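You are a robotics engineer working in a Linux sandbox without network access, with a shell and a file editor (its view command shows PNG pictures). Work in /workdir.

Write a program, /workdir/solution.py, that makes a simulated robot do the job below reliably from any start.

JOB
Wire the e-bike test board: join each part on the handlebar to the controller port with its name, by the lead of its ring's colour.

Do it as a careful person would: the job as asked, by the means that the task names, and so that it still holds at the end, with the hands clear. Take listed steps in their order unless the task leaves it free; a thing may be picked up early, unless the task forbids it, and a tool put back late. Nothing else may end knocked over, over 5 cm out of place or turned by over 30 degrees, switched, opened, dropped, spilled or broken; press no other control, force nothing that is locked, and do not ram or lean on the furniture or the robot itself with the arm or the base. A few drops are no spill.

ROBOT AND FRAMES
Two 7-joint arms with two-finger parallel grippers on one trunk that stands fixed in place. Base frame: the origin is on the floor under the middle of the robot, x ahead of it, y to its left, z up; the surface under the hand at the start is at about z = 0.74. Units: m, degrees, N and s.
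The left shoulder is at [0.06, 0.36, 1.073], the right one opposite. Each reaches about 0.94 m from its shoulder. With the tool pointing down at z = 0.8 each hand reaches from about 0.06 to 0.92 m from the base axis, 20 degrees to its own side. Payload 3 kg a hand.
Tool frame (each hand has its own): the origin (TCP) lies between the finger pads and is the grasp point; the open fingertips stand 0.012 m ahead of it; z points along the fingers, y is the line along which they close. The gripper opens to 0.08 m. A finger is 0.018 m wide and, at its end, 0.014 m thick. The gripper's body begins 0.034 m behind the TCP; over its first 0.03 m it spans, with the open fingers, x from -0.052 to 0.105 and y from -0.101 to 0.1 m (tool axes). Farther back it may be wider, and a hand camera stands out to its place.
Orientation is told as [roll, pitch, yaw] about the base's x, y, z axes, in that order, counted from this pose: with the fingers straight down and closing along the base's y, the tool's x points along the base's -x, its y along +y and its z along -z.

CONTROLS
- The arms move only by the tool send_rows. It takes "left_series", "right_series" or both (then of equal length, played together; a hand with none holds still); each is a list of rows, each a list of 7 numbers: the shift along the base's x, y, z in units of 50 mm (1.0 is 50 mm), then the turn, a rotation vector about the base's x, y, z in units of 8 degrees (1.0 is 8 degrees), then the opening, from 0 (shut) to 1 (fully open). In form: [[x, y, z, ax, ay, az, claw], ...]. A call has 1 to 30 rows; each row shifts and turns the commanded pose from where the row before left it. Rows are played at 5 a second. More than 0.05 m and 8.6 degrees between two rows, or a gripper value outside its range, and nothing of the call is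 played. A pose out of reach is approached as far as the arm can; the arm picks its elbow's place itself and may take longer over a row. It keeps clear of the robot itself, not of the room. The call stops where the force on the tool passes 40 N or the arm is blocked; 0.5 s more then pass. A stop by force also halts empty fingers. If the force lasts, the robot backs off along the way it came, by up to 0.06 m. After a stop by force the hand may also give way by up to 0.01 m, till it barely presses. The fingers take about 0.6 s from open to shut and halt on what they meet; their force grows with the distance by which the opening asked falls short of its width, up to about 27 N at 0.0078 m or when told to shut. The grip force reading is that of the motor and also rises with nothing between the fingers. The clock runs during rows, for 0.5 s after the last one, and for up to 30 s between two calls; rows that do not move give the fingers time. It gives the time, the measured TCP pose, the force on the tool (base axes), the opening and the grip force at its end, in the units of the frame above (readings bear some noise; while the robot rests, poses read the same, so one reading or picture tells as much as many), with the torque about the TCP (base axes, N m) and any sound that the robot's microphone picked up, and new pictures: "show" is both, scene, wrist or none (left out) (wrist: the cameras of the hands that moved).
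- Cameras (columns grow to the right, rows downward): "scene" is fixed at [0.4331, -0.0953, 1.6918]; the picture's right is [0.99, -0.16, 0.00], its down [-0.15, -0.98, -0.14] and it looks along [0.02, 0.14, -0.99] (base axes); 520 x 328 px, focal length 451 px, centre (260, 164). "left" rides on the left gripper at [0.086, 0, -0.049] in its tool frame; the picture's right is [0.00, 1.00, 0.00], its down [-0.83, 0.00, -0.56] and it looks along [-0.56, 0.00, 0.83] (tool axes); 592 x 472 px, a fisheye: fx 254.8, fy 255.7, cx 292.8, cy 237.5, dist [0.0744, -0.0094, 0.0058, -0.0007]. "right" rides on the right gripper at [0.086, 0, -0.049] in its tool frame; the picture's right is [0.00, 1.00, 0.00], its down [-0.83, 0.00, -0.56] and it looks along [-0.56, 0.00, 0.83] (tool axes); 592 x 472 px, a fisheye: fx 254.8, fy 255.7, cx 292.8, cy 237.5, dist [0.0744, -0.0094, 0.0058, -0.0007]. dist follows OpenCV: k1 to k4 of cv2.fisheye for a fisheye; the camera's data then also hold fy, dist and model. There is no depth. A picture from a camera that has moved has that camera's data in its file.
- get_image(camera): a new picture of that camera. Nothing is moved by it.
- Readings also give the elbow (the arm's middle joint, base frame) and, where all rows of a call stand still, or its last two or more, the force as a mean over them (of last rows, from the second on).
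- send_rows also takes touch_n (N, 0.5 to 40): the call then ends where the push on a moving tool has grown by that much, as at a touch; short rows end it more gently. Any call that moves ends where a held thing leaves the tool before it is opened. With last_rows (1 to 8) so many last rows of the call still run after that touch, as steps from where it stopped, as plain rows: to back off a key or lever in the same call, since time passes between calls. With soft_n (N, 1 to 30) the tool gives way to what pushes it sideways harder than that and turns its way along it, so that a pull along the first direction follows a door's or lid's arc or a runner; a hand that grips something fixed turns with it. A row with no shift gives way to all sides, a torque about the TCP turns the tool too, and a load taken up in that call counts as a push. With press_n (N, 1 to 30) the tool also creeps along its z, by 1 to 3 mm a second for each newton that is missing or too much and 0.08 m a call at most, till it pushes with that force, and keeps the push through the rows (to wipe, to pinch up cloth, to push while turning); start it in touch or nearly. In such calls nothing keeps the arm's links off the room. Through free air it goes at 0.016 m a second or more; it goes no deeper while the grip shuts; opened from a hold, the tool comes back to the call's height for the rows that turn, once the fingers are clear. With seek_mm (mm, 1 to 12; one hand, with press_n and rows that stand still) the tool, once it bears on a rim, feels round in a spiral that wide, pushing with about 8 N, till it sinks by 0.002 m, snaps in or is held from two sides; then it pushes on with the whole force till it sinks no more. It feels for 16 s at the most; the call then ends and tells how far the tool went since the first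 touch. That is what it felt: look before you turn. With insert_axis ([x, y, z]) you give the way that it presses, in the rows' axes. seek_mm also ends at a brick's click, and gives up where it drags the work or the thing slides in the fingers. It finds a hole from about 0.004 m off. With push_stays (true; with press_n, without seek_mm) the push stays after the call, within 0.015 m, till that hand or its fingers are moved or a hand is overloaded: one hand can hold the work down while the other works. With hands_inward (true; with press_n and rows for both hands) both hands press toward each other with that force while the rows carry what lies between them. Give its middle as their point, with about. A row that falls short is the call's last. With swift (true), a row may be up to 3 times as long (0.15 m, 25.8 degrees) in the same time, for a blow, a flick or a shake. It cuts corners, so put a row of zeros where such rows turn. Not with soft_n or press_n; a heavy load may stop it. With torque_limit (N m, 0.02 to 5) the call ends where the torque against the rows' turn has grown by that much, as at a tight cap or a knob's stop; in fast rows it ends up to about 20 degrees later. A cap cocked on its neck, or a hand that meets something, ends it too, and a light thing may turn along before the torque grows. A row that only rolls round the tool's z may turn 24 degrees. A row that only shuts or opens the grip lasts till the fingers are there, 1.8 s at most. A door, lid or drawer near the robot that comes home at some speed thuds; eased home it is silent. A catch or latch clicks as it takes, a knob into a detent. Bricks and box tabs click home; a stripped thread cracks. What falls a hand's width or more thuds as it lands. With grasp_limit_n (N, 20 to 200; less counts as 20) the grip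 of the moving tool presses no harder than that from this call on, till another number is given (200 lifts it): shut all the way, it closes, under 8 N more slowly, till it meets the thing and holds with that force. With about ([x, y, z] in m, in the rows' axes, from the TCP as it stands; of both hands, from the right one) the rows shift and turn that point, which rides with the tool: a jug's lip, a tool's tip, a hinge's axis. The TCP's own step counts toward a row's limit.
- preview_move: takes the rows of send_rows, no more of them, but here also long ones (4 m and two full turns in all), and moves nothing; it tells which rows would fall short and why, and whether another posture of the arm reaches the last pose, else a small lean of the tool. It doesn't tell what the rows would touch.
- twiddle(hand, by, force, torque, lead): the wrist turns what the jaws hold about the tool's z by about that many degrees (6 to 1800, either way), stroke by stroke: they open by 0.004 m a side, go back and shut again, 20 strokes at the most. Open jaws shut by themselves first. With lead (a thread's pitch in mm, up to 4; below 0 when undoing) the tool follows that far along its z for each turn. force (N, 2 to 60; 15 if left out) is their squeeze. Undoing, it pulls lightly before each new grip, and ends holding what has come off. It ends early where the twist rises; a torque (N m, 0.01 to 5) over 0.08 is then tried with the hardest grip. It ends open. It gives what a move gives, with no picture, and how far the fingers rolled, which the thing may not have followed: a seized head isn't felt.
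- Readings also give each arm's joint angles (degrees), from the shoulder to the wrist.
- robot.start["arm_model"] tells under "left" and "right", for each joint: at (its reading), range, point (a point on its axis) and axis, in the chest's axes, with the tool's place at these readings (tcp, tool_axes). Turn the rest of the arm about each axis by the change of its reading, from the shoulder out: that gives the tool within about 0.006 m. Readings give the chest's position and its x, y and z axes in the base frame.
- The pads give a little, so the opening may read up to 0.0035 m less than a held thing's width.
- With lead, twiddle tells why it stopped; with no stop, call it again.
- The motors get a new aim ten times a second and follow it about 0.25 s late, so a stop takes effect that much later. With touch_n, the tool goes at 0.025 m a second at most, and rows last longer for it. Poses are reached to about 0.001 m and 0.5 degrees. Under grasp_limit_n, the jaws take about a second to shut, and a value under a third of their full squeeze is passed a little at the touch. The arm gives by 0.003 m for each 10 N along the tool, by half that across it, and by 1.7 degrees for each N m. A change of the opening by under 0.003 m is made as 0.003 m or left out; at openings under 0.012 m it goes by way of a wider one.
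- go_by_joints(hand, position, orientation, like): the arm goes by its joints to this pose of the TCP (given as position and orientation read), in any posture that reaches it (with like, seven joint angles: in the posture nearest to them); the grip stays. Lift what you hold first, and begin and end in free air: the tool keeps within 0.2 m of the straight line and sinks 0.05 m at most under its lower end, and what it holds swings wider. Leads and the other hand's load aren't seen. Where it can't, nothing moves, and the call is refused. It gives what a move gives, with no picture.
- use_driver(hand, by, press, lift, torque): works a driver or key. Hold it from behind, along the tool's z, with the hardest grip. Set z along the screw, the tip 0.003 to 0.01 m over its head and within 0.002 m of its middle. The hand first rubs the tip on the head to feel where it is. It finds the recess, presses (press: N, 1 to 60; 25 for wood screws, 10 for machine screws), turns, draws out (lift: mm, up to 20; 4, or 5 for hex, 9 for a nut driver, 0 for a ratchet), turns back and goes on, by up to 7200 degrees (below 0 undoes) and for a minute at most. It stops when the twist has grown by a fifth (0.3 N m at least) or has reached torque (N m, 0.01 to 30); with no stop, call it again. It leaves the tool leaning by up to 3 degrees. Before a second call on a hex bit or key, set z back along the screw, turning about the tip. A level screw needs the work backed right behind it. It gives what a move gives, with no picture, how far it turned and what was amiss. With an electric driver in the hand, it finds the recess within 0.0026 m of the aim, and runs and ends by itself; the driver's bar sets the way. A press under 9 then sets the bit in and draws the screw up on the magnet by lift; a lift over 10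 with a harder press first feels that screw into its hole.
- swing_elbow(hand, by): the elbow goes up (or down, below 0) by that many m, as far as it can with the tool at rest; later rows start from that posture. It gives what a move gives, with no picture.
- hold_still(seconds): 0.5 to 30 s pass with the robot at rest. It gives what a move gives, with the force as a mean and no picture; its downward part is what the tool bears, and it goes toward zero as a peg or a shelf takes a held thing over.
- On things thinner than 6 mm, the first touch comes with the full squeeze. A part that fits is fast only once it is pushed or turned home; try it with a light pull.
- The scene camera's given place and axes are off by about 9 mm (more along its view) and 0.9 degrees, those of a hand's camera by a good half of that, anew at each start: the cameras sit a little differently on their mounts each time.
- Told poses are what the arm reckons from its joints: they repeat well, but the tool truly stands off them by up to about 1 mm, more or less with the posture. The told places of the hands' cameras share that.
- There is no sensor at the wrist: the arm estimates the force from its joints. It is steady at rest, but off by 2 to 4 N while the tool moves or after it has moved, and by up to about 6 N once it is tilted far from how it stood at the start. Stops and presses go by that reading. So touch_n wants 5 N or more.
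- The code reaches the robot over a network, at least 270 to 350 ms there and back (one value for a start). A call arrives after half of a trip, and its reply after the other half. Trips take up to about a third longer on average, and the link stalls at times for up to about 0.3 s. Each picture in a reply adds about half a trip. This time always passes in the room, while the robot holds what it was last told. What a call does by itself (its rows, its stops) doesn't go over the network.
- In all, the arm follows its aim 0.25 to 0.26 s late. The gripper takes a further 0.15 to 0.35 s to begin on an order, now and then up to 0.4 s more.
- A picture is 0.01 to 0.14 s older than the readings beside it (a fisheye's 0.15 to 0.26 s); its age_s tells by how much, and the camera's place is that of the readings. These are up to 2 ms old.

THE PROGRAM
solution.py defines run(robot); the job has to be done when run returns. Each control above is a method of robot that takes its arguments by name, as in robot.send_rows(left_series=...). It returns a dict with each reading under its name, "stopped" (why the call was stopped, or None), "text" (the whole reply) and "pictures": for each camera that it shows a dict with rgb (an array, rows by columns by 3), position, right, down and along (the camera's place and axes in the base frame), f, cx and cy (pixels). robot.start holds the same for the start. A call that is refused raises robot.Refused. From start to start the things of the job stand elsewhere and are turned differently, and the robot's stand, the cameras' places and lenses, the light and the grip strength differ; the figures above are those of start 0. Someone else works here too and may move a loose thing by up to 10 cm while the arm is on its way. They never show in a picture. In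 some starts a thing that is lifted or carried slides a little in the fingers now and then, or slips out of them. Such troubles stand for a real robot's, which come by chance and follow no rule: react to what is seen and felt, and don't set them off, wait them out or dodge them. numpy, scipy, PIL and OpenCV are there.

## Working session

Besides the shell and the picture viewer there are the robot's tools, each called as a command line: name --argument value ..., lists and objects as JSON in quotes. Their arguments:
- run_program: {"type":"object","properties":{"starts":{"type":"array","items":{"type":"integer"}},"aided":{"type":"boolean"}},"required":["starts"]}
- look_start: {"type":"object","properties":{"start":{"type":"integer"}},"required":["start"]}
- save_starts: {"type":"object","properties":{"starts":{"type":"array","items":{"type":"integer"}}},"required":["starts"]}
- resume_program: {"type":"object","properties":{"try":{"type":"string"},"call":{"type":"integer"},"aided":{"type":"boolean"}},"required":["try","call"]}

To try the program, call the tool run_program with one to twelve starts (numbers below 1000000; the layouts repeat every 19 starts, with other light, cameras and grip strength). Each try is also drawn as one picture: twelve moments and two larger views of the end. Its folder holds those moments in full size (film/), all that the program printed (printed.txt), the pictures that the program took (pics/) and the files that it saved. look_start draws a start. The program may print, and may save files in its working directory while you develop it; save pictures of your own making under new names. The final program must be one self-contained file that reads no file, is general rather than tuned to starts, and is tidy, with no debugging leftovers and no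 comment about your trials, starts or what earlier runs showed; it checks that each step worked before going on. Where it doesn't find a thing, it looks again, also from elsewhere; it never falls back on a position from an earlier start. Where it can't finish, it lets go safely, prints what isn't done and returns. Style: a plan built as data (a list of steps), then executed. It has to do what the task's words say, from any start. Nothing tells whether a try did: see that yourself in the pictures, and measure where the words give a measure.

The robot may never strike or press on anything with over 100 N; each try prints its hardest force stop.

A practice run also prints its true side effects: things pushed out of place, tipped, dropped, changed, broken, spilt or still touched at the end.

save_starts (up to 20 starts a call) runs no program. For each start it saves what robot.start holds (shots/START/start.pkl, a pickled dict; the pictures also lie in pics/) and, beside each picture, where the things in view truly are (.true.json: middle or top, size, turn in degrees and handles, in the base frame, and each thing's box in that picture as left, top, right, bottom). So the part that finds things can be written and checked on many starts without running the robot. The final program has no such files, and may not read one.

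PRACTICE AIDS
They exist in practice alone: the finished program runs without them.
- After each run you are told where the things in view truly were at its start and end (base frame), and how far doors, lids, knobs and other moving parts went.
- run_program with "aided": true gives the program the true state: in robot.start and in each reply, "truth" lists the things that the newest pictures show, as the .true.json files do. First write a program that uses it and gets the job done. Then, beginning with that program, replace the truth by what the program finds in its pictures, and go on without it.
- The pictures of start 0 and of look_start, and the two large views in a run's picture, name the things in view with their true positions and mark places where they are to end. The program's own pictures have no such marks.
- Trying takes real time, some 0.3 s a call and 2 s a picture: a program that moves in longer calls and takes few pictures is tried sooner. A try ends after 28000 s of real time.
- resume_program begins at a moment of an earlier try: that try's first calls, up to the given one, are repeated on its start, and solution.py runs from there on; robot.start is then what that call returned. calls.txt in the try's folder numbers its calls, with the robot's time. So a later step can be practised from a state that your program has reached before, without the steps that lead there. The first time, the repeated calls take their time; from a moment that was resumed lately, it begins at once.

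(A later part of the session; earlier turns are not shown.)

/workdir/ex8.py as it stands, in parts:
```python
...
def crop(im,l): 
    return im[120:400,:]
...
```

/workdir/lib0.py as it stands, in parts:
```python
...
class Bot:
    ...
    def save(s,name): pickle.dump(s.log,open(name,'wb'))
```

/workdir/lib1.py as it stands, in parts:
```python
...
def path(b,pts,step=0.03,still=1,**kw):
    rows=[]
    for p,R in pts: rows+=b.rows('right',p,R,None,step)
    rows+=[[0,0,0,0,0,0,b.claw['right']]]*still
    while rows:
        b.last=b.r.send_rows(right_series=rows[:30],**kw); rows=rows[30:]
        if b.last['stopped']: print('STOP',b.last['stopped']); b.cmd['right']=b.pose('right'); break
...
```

run_program --starts '[1039,1040,1042,1043,1044,1045,1046,1047,1048,1049]' --aided false

```text
start 1039: the program ran to its end; ended at 951 s after 415 calls; force stops 0; side effects: none; picture: runs/081_start1039/film.png
truly, at the start (base frame, m): orange lead middle [0.502, -0.105, 0.743]; orange plug middle [0.374, 0.019, 0.746], turned 45.0 degrees; orange plug middle [0.628, -0.23, 0.746], turned -135.0 degrees; yellow lead middle [0.532, 0.023, 0.743]; yellow plug middle [0.409, 0.152, 0.746], turned 44.0 degrees; yellow plug middle [0.655, -0.105, 0.746], turned -136.0 degrees; green lead middle [0.446, -0.071, 0.743]; green plug middle [0.321, 0.056, 0.746], turned 44.0 degrees; green plug middle [0.569, -0.199, 0.746], turned -136.0 degrees; blue lead middle [0.48, -0.026, 0.743]; blue plug middle [0.355, 0.101, 0.746], turned 44.0 degrees; blue plug middle [0.604, -0.153, 0.746], turned -136.0 degrees; red lead middle [0.565, -0.074, 0.743]; red plug middle [0.434, 0.046, 0.746], turned 48.0 degrees; red plug middle [0.696, -0.193, 0.746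], turned -132.0 degrees
truly, at the end (base frame, m): orange lead middle [0.439, 0.086, 0.8]; orange plug middle [0.465, 0.218, 0.835], turned -45.0 degrees; orange plug middle [0.534, 0.075, 0.78], turned -45.0 degrees; yellow lead middle [0.469, 0.05, 0.8]; yellow plug middle [0.532, 0.15, 0.835], turned -45.0 degrees; yellow plug middle [0.506, 0.103, 0.78], turned -45.0 degrees; green lead middle [0.581, -0.038, 0.796]; green plug middle [0.599, 0.083, 0.835], turned -45.0 degrees; green plug middle [0.619, -0.01, 0.78], turned -45.0 degrees; blue lead middle [0.56, -0.039, 0.787]; blue plug middle [0.667, 0.016, 0.835], turned -45.0 degrees; blue plug middle [0.563, 0.046, 0.78], turned -45.0 degrees; red lead middle [0.605, -0.082, 0.795]; red plug middle [0.734, -0.051, 0.835], turned -45.0 degrees; red plug middle [0.591, 0.018, 0.78], turned -45.0 degrees
Setback with the orange lead (take): its plug could not be laid so that the hand can take it squarely.
Setback with the orange lead (take): a finger came down on something.
All five leads are wired.

start 1040: the program ran to its end; ended at 862 s after 387 calls; force stops 0; side effects: none; picture: runs/081_start1040/film.png
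truly, at the start (base frame, m): orange lead middle [0.53, -0.117, 0.743]; orange plug middle [0.4, 0.005, 0.746], turned 47.0 degrees; orange plug middle [0.659, -0.239, 0.746], turned -133.0 degrees; yellow lead middle [0.537, 0.019, 0.743]; yellow plug middle [0.413, 0.147, 0.746], turned 44.0 degrees; yellow plug middle [0.66, -0.109, 0.746], turned -136.0 degrees; green lead middle [0.415, -0.047, 0.743]; green plug middle [0.291, 0.08, 0.746], turned 44.0 degrees; green plug middle [0.539, -0.175, 0.746], turned -136.0 degrees; blue lead middle [0.475, -0.013, 0.743]; blue plug middle [0.349, 0.113, 0.746], turned 45.0 degrees; blue plug middle [0.601, -0.138, 0.746], turned -135.0 degrees; red lead middle [0.543, -0.049, 0.743]; red plug middle [0.422, 0.081, 0.746], turned 43.0 degrees; red plug middle [0.664, -0.179, 0.746], turned -137.0 degrees
truly, at the end (base frame, m): orange lead middle [0.439, 0.086, 0.801]; orange plug middle [0.465, 0.218, 0.835], turned -45.0 degrees; orange plug middle [0.534, 0.075, 0.78], turned -45.0 degrees; yellow lead middle [0.468, 0.051, 0.798]; yellow plug middle [0.532, 0.15, 0.835], turned -45.0 degrees; yellow plug middle [0.506, 0.103, 0.78], turned -45.0 degrees; green lead middle [0.582, -0.038, 0.794]; green plug middle [0.599, 0.083, 0.835], turned -45.0 degrees; green plug middle [0.619, -0.01, 0.78], turned -45.0 degrees; blue lead middle [0.559, -0.038, 0.786]; blue plug middle [0.667, 0.016, 0.835], turned -45.0 degrees; blue plug middle [0.563, 0.046, 0.78], turned -45.0 degrees; red lead middle [0.605, -0.082, 0.794]; red plug middle [0.734, -0.051, 0.835], turned -45.0 degrees; red plug middle [0.591, 0.018, 0.78], turned -45.0 degrees
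All five leads are wired.

start 1042: the program ran to its end; ended at 771 s after 348 calls; force stops 0; side effects: none; picture: runs/081_start1042/film.png
truly, at the start (base frame, m): orange lead middle [0.447, -0.027, 0.743]; orange plug middle [0.321, 0.098, 0.746], turned 45.0 degrees; orange plug middle [0.573, -0.153, 0.746], turned -135.0 degrees; yellow lead middle [0.489, 0.081, 0.743]; yellow plug middle [0.361, 0.204, 0.746], turned 46.0 degrees; yellow plug middle [0.616, -0.042, 0.746], turned -134.0 degrees; green lead middle [0.379, -0.031, 0.743]; green plug middle [0.253, 0.094, 0.746], turned 45.0 degrees; green plug middle [0.505, -0.157, 0.746], turned -135.0 degrees; blue lead middle [0.44, 0.023, 0.743]; blue plug middle [0.314, 0.148, 0.746], turned 45.0 degrees; blue plug middle [0.566, -0.103, 0.746], turned -135.0 degrees; red lead middle [0.546, -0.014, 0.743]; red plug middle [0.407, 0.097, 0.746], turned 51.0 degrees; red plug middle [0.685, -0.125, 0.746], turned -129.0 degrees
truly, at the end (base frame, m): orange lead middle [0.403, 0.121, 0.801]; orange plug middle [0.43, 0.253, 0.835], turned -45.0 degrees; orange plug middle [0.499, 0.11, 0.78], turned -46.0 degrees; yellow lead middle [0.433, 0.085, 0.8]; yellow plug middle [0.497, 0.186, 0.835], turned -45.0 degrees; yellow plug middle [0.471, 0.138, 0.78], turned -45.0 degrees; green lead middle [0.547, -0.003, 0.797]; green plug middle [0.564, 0.119, 0.835], turned -45.0 degrees; green plug middle [0.584, 0.025, 0.78], turned -45.0 degrees; blue lead middle [0.525, -0.003, 0.786]; blue plug middle [0.631, 0.051, 0.835], turned -45.0 degrees; blue plug middle [0.527, 0.082, 0.78], turned -45.0 degrees; red lead middle [0.569, -0.046, 0.794]; red plug middle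 [0.698, -0.016, 0.835], turned -45.0 degrees; red plug middle [0.556, 0.054, 0.78], turned -45.0 degrees
All five leads are wired.

start 1043: the program ran to its end; ended at 825 s after 368 calls; force stops 0; side effects: none; picture: runs/081_start1043/film.png
truly, at the start (base frame, m): orange lead middle [0.529, -0.122, 0.744]; orange plug middle [0.4, 0.0, 0.746], turned 46.0 degrees; orange plug middle [0.644, -0.253, 0.746], turned -147.0 degrees; yellow lead middle [0.587, -0.008, 0.743]; yellow plug middle [0.465, 0.122, 0.746], turned 43.0 degrees; yellow plug middle [0.709, -0.137, 0.746], turned -137.0 degrees; green lead middle [0.472, -0.09, 0.744]; green plug middle [0.349, 0.034, 0.746], turned 39.0 degrees; green plug middle [0.589, -0.218, 0.747], turned -148.0 degrees; blue lead middle [0.497, -0.061, 0.743]; blue plug middle [0.369, 0.062, 0.746], turned 46.0 degrees; blue plug middle [0.626, -0.184, 0.746], turned -134.0 degrees; red lead middle [0.571, -0.064, 0.743]; red plug middle [0.439, 0.055, 0.746], turned 48.0 degrees; red plug middle [0.703, -0.182, 0.746], turned -132.0 degrees
truly, at the end (base frame, m): orange lead middle [0.475, 0.05, 0.801]; orange plug middle [0.5, 0.182, 0.835], turned -45.0 degrees; orange plug middle [0.57, 0.039, 0.78], turned -45.0 degrees; yellow lead middle [0.505, 0.014, 0.801]; yellow plug middle [0.568, 0.115, 0.836], turned -46.0 degrees; yellow plug middle [0.541, 0.068, 0.78], turned -45.0 degrees; green lead middle [0.615, -0.074, 0.795]; green plug middle [0.635, 0.048, 0.835], turned -45.0 degrees; green plug middle [0.655, -0.045, 0.78], turned -45.0 degrees; blue lead middle [0.594, -0.074, 0.787]; blue plug middle [0.702, -0.019, 0.835], turned -45.0 degrees; blue plug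 middle [0.598, 0.011, 0.78], turned -45.0 degrees; red lead middle [0.64, -0.117, 0.795]; red plug middle [0.769, -0.086, 0.835], turned -45.0 degrees; red plug middle [0.626, -0.017, 0.78], turned -45.0 degrees
All five leads are wired.

start 1044: the program ran to its end; ended at 823 s after 370 calls; force stops 0; side effects: none; picture: runs/081_start1044/film.png
truly, at the start (base frame, m): orange lead middle [0.544, -0.14, 0.743]; orange plug middle [0.42, -0.013, 0.746], turned 44.0 degrees; orange plug middle [0.669, -0.267, 0.746], turned -136.0 degrees; yellow lead middle [0.62, -0.066, 0.743]; yellow plug middle [0.494, 0.06, 0.746], turned 42.0 degrees; yellow plug middle [0.745, -0.191, 0.746], turned -135.0 degrees; green lead middle [0.467, -0.099, 0.743]; green plug middle [0.34, 0.026, 0.746], turned 45.0 degrees; green plug middle [0.593, -0.224, 0.746], turned -135.0 degrees; blue lead middle [0.508, -0.06, 0.743]; blue plug middle [0.384, 0.066, 0.746], turned 45.0 degrees; blue plug middle [0.633, -0.187, 0.746], turned -135.0 degrees; red lead middle [0.577, 0.0, 0.743]; red plug middle [0.449, 0.123, 0.746], turned 46.0 degrees; red plug middle [0.704, -0.124, 0.746], turned -134.0 degrees
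truly, at the end (base frame, m): orange lead middle [0.474, 0.051, 0.801]; orange plug middle [0.5, 0.182, 0.836], turned -46.0 degrees; orange plug middle [0.57, 0.039, 0.78], turned -45.0 degrees; yellow lead middle [0.504, 0.015, 0.799]; yellow plug middle [0.568, 0.115, 0.835], turned -45.0 degrees; yellow plug middle [0.541, 0.068, 0.78], turned -45.0 degrees; green lead middle [0.618, -0.074, 0.796]; green plug middle [0.635, 0.048, 0.835], turned -45.0 degrees; green plug middle [0.655, -0.045, 0.78], turned -45.0 degrees; blue lead middle [0.596, -0.074, 0.784]; blue plug middle [0.702, -0.019, 0.835], turned -45.0 degrees; blue plug middle [0.598, 0.011, 0.78], turned -45.0 degrees; red lead middle [0.644, -0.121, 0.794]; red plug middle [0.769, -0.086, 0.835], turned -45.0 degrees; red plug middle [0.626, -0.017, 0.78], turned -45.0 degrees
All five leads are wired.

start 1045: the program ran to its end; ended at 781 s after 351 calls; force stops 0; side effects: none; picture: runs/081_start1045/film.png
truly, at the start (base frame, m): orange lead middle [0.502, -0.077, 0.743]; orange plug middle [0.378, 0.05, 0.746], turned 44.0 degrees; orange plug middle [0.626, -0.204, 0.746], turned -136.0 degrees; yellow lead middle [0.543, 0.039, 0.743]; yellow plug middle [0.42, 0.168, 0.746], turned 43.0 degrees; yellow plug middle [0.665, -0.09, 0.746], turned -137.0 degrees; green lead middle [0.43, -0.043, 0.743]; green plug middle [0.314, 0.092, 0.746], turned 40.0 degrees; green plug middle [0.545, -0.178, 0.746], turned -140.0 degrees; blue lead middle [0.475, -0.013, 0.743]; blue plug middle [0.349, 0.113, 0.746], turned 45.0 degrees; blue plug middle [0.601, -0.138, 0.746], turned -135.0 degrees; red lead middle [0.545, -0.037, 0.743]; red plug middle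 [0.416, 0.086, 0.746], turned 47.0 degrees; red plug middle [0.674, -0.159, 0.746], turned -133.0 degrees
truly, at the end (base frame, m): orange lead middle [0.439, 0.086, 0.801]; orange plug middle [0.465, 0.218, 0.835], turned -45.0 degrees; orange plug middle [0.534, 0.075, 0.78], turned -45.0 degrees; yellow lead middle [0.468, 0.05, 0.801]; yellow plug middle [0.532, 0.15, 0.835], turned -45.0 degrees; yellow plug middle [0.506, 0.103, 0.78], turned -45.0 degrees; green lead middle [0.582, -0.038, 0.795]; green plug middle [0.599, 0.083, 0.835], turned -45.0 degrees; green plug middle [0.619, -0.01, 0.78], turned -45.0 degrees; blue lead middle [0.56, -0.039, 0.786]; blue plug middle [0.667, 0.016, 0.835], turned -44.0 degrees; blue plug middle [0.563, 0.046, 0.78], turned -45.0 degrees; red lead middle [0.605, -0.082, 0.794]; red plug middle [0.734, -0.051, 0.835], turned -45.0 degrees; red plug middle [0.591, 0.018, 0.78], turned -45.0 degrees
All five leads are wired.

start 1046: the program ran to its end; ended at 760 s after 348 calls; force stops 0; side effects: none; picture: runs/081_start1046/film.png
truly, at the start (base frame, m): orange lead middle [0.447, -0.027, 0.743]; orange plug middle [0.321, 0.098, 0.746], turned 45.0 degrees; orange plug middle [0.573, -0.153, 0.746], turned -135.0 degrees; yellow lead middle [0.494, 0.065, 0.743]; yellow plug middle [0.368, 0.19, 0.746], turned 45.0 degrees; yellow plug middle [0.62, -0.06, 0.746], turned -135.0 degrees; green lead middle [0.477, -0.109, 0.743]; green plug middle [0.345, 0.01, 0.746], turned 48.0 degrees; green plug middle [0.608, -0.229, 0.746], turned -132.0 degrees; blue lead middle [0.44, 0.023, 0.743]; blue plug middle [0.314, 0.148, 0.746], turned 45.0 degrees; blue plug middle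 [0.566, -0.103, 0.746], turned -135.0 degrees; red lead middle [0.507, 0.0, 0.743]; red plug middle [0.38, 0.125, 0.746], turned 45.0 degrees; red plug middle [0.633, -0.124, 0.746], turned -135.0 degrees
truly, at the end (base frame, m): orange lead middle [0.403, 0.122, 0.799]; orange plug middle [0.43, 0.253, 0.835], turned -45.0 degrees; orange plug middle [0.499, 0.11, 0.78], turned -45.0 degrees; yellow lead middle [0.435, 0.085, 0.798]; yellow plug middle [0.497, 0.186, 0.835], turned -45.0 degrees; yellow plug middle [0.471, 0.138, 0.78], turned -45.0 degrees; green lead middle [0.548, -0.003, 0.794]; green plug middle [0.564, 0.119, 0.835], turned -45.0 degrees; green plug middle [0.584, 0.025, 0.78], turned -45.0 degrees; blue lead middle [0.525, -0.004, 0.786]; blue plug middle [0.631, 0.051, 0.835], turned -45.0 degrees; blue plug middle [0.527, 0.082, 0.78], turned -45.0 degrees; red lead middle [0.57, -0.046, 0.794]; red plug middle [0.698, -0.016, 0.835], turned -45.0 degrees; red plug middle [0.556, 0.054, 0.78], turned -45.0 degrees
All five leads are wired.

start 1047: the program ran to its end; ended at 799 s after 365 calls; force stops 0; side effects: none; picture: runs/081_start1047/film.png
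truly, at the start (base frame, m): orange lead middle [0.574, -0.065, 0.745]; orange plug middle [0.507, 0.099, 0.747], turned 22.0 degrees; orange plug middle [0.665, -0.217, 0.746], turned -142.0 degrees; yellow lead middle [0.554, 0.011, 0.744]; yellow plug middle [0.432, 0.14, 0.746], turned 41.0 degrees; yellow plug middle [0.664, -0.126, 0.747], turned -150.0 degrees; green lead middle [0.466, -0.101, 0.743]; green plug middle [0.336, 0.021, 0.746], turned 47.0 degrees; green plug middle [0.595, -0.223, 0.746], turned -133.0 degrees; blue lead middle [0.467, -0.01, 0.743]; blue plug middle [0.341, 0.115, 0.746], turned 45.0 degrees; blue plug middle [0.594, -0.135, 0.746], turned -135.0 degrees; red lead middle [0.6, -0.062, 0.743]; red plug middle [0.455, 0.037, 0.746], turned 50.0 degrees; red plug middle [0.743, -0.165, 0.746], turned -132.0 degrees
truly, at the end (base frame, m): orange lead middle [0.442, 0.085, 0.801]; orange plug middle [0.465, 0.217, 0.836], turned -46.0 degrees; orange plug middle [0.534, 0.075, 0.78], turned -45.0 degrees; yellow lead middle [0.47, 0.049, 0.801]; yellow plug middle [0.532, 0.15, 0.835], turned -45.0 degrees; yellow plug middle [0.506, 0.103, 0.78], turned -45.0 degrees; green lead middle [0.582, -0.038, 0.794]; green plug middle [0.599, 0.083, 0.835], turned -45.0 degrees; green plug middle [0.619, -0.01, 0.78], turned -45.0 degrees; blue lead middle [0.56, -0.039, 0.786]; blue plug middle [0.667, 0.016, 0.835], turned -45.0 degrees; blue plug middle [0.563, 0.047, 0.78], turned -45.0 degrees; red lead middle [0.605, -0.082, 0.795]; red plug middle [0.734, -0.051, 0.835], turned -45.0 degrees; red plug middle [0.591, 0.018, 0.78], turned -45.0 degrees
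All five leads are wired.

start 1048: the program ran to its end; ended at 783 s after 349 calls; force stops 0; side effects: none; picture: runs/081_start1048/film.png
truly, at the start (base frame, m): orange lead middle [0.577, -0.081, 0.743]; orange plug middle [0.448, 0.042, 0.746], turned 46.0 degrees; orange plug middle [0.705, -0.204, 0.746], turned -134.0 degrees; yellow lead middle [0.633, 0.019, 0.743]; yellow plug middle [0.511, 0.149, 0.746], turned 43.0 degrees; yellow plug middle [0.755, -0.11, 0.746], turned -137.0 degrees; green lead middle [0.509, -0.049, 0.743]; green plug middle [0.381, 0.074, 0.746], turned 46.0 degrees; green plug middle [0.637, -0.172, 0.746], turned -134.0 degrees; blue lead middle [0.53, -0.009, 0.743]; blue plug middle [0.406, 0.119, 0.746], turned 44.0 degrees; blue plug middle [0.654, -0.137, 0.746], turned -136.0 degrees; red lead middle [0.68, -0.077, 0.743]; red plug middle [0.586, 0.074, 0.747], turned 34.0 degrees; red plug middle [0.776, -0.228, 0.746], turned -146.0 degrees
truly, at the end (base frame, m): orange lead middle [0.51, 0.086, 0.8]; orange plug middle [0.536, 0.218, 0.835], turned -45.0 degrees; orange plug middle [0.605, 0.075, 0.78], turned -45.0 degrees; yellow lead middle [0.541, 0.049, 0.799]; yellow plug middle [0.603, 0.15, 0.835], turned -45.0 degrees; yellow plug middle [0.577, 0.103, 0.78], turned -45.0 degrees; green lead middle [0.653, -0.038, 0.797]; green plug middle [0.67, 0.083, 0.835], turned -45.0 degrees; green plug middle [0.69, -0.01, 0.78], turned -45.0 degrees; blue lead middle [0.631, -0.039, 0.787]; blue plug middle [0.737, 0.016, 0.835], turned -45.0 degrees; blue plug middle [0.633, 0.046, 0.78], turned -45.0 degrees; red lead middle [0.676, -0.082, 0.794]; red plug middle [0.805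, -0.051, 0.835], turned -45.0 degrees; red plug middle [0.662, 0.018, 0.78], turned -45.0 degrees
All five leads are wired.

start 1049: the program ran to its end; ended at 888 s after 394 calls; force stops 0; side effects: none; picture: runs/081_start1049/film.png
truly, at the start (base frame, m): orange lead middle [0.553, -0.062, 0.743]; orange plug middle [0.428, 0.063, 0.746], turned 45.0 degrees; orange plug middle [0.679, -0.188, 0.746], turned -135.0 degrees; yellow lead middle [0.574, 0.039, 0.744]; yellow plug middle [0.459, 0.162, 0.746], turned 58.0 degrees; yellow plug middle [0.591, -0.121, 0.747], turned 165.0 degrees; green lead middle [0.495, -0.077, 0.743]; green plug middle [0.369, 0.049, 0.746], turned 45.0 degrees; green plug middle [0.621, -0.202, 0.746], turned -135.0 degrees; blue lead middle [0.546, -0.013, 0.743]; blue plug middle [0.42, 0.113, 0.746], turned 45.0 degrees; blue plug middle [0.672, -0.138, 0.746], turned -135.0 degrees; red lead middle [0.654, -0.021, 0.743]; red plug middle [0.541, 0.116, 0.747], turned 36.0 degrees; red plug middle [0.782, -0.144, 0.746], turned -130.0 degrees
truly, at the end (base frame, m): orange lead middle [0.511, 0.085, 0.8]; orange plug middle [0.536, 0.218, 0.836], turned -46.0 degrees; orange plug middle [0.605, 0.075, 0.78], turned -45.0 degrees; yellow lead middle [0.54, 0.05, 0.798]; yellow plug middle [0.603, 0.15, 0.835], turned -45.0 degrees; yellow plug middle [0.577, 0.103, 0.78], turned -45.0 degrees; green lead middle [0.652, -0.038, 0.795]; green plug middle [0.67, 0.083, 0.835], turned -45.0 degrees; green plug middle [0.69, -0.01, 0.78], turned -45.0 degrees; blue lead middle [0.631, -0.039, 0.786]; blue plug middle [0.737, 0.016, 0.835], turned -45.0 degrees; blue plug middle [0.633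, 0.046, 0.78], turned -45.0 degrees; red lead middle [0.678, -0.084, 0.795]; red plug middle [0.805, -0.051, 0.835], turned -45.0 degrees; red plug middle [0.662, 0.018, 0.78], turned -45.0 degrees
Setback with the orange lead (take): its free plug lies too close to another one.
All five leads are wired.
```

```bash
cd /workdir; cmp solution.py runs/081_start1049/solution.py && echo same; python - <<'E'
import glob,os
from PIL import Image
ims=[]
for s in [1039,1040,1042,1043,1044,1045,1046,1047,1048,1049]:
    f=sorted(glob.glob(f'runs/081_start{s}/pics/*_right.png'),key=lambda f:int(os.path.basename(f).split('_')[0]))[-1]
    ims.append(Image.open(f).convert('RGB').crop((20,80,480,400)))
m=Image.new('RGB',(3*460,4*320))
for i,im in enumerate(ims): m.paste(im,(i%3*460,i//3*320))
m.save('v/m.png')
E
grep -n "#" solution.py | grep -v "# ---" | head -40; grep -n -i "import " solution.py
```

```text
same
18:# The board.
697:FIXTURES = ([((-0.243, -0.006, -0.01), (0.243, 0.11, 0.012)),       # base plate
698:             ((-0.105, 0.0, 0.0), (0.105, 0.05, 0.066)),            # controller
699:             ((-0.24, 0.062, 0.08), (0.24, 0.09, 0.11)),            # handlebar
700:             ((-0.22, 0.068, 0.11), (0.27, 0.11, 0.172))]           # what stands on the parts
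703:HAND_BOXES = [((-0.024, -0.104, -0.06), (0.024, 0.104, -0.034)),    # palm
705:              ((-0.052, -0.018, -0.084), (-0.03, 0.018, -0.046)),   # boss in front
706:              ((0.03, -0.02, -0.085), (0.112, 0.02, -0.064)),       # camera
708:              ((-0.055, -0.055, -0.2), (0.055, 0.055, -0.1))]       # wrist
945:PUSHES = [(24, 4, 0.0015), (27, 7, 0.004), (30, 10, 0.0025)]    # force (N), width of the search (mm), rise (m)
992:    # Moving and looking.
1050:    # Steps that only look.
1137:    # Steps that handle a plug.
1410:TAIL_OFFSET = (0.26, -0.145, -0.04)    # from a port to about where the other plug of its lead comes to lie
7:import itertools
8:import math
9:from dataclasses import dataclass, field
11:import cv2
12:import numpy as np
13:from scipy import ndimage, optimize
14:from scipy.spatial.transform import Rotation
```

View /workdir/v/m.png

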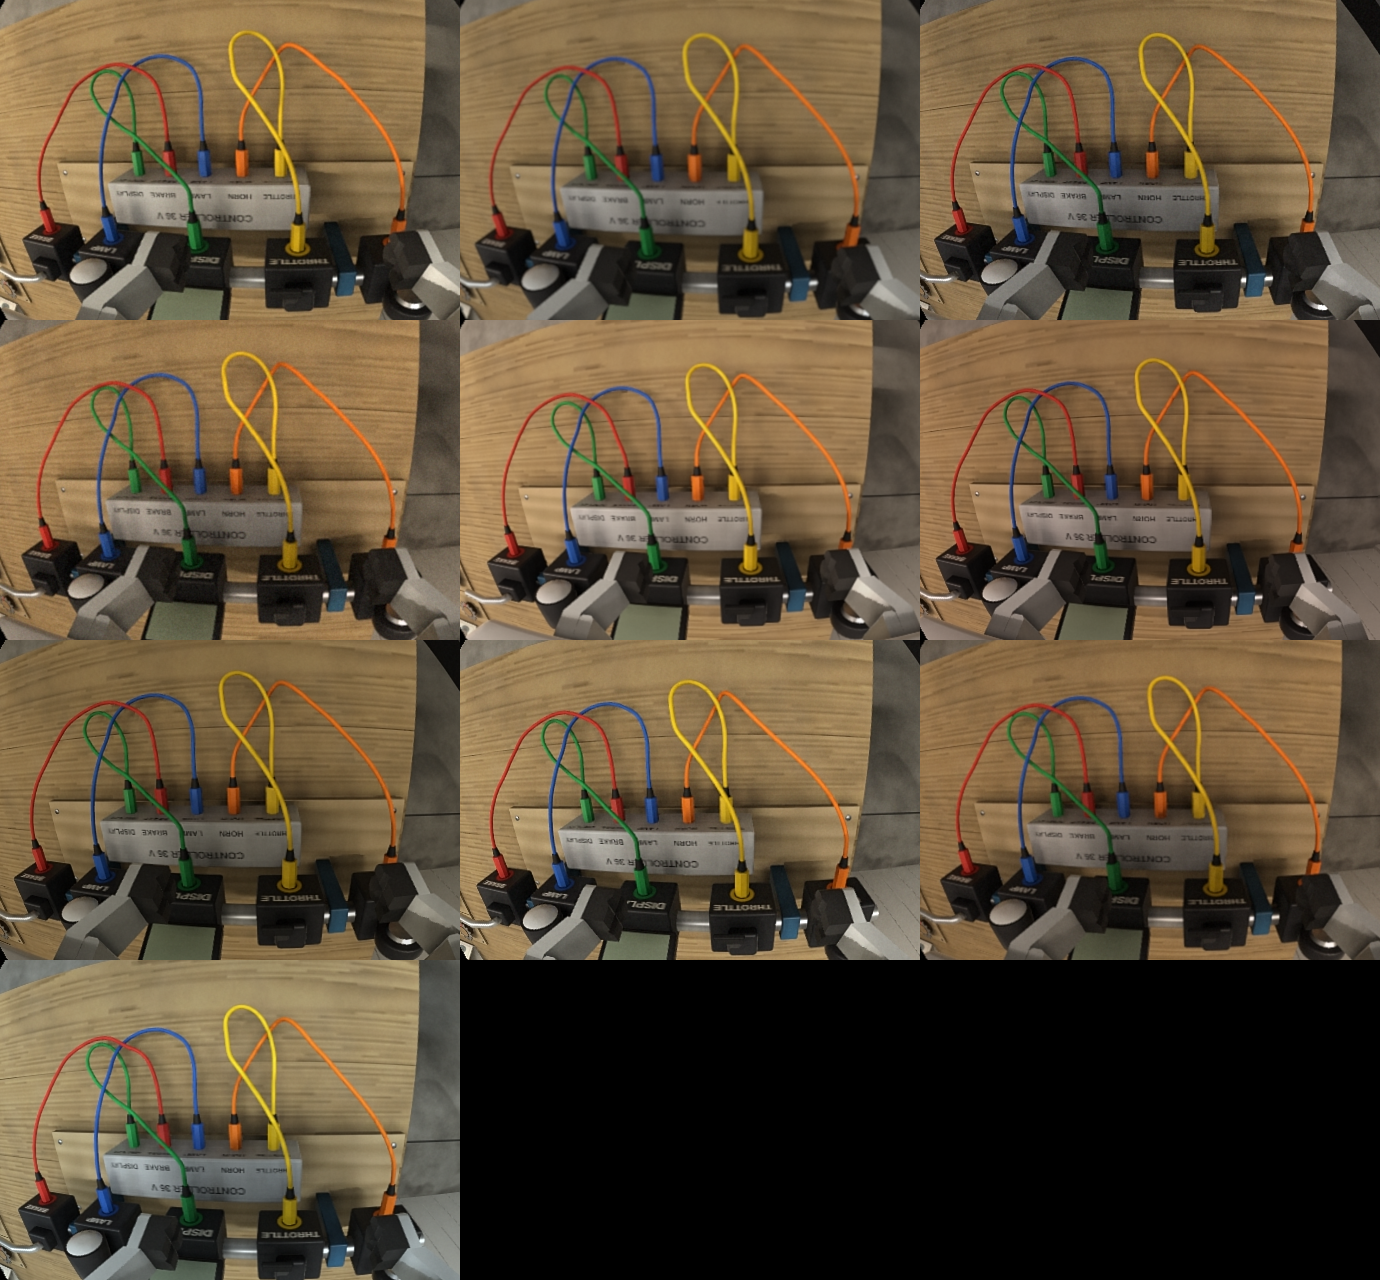

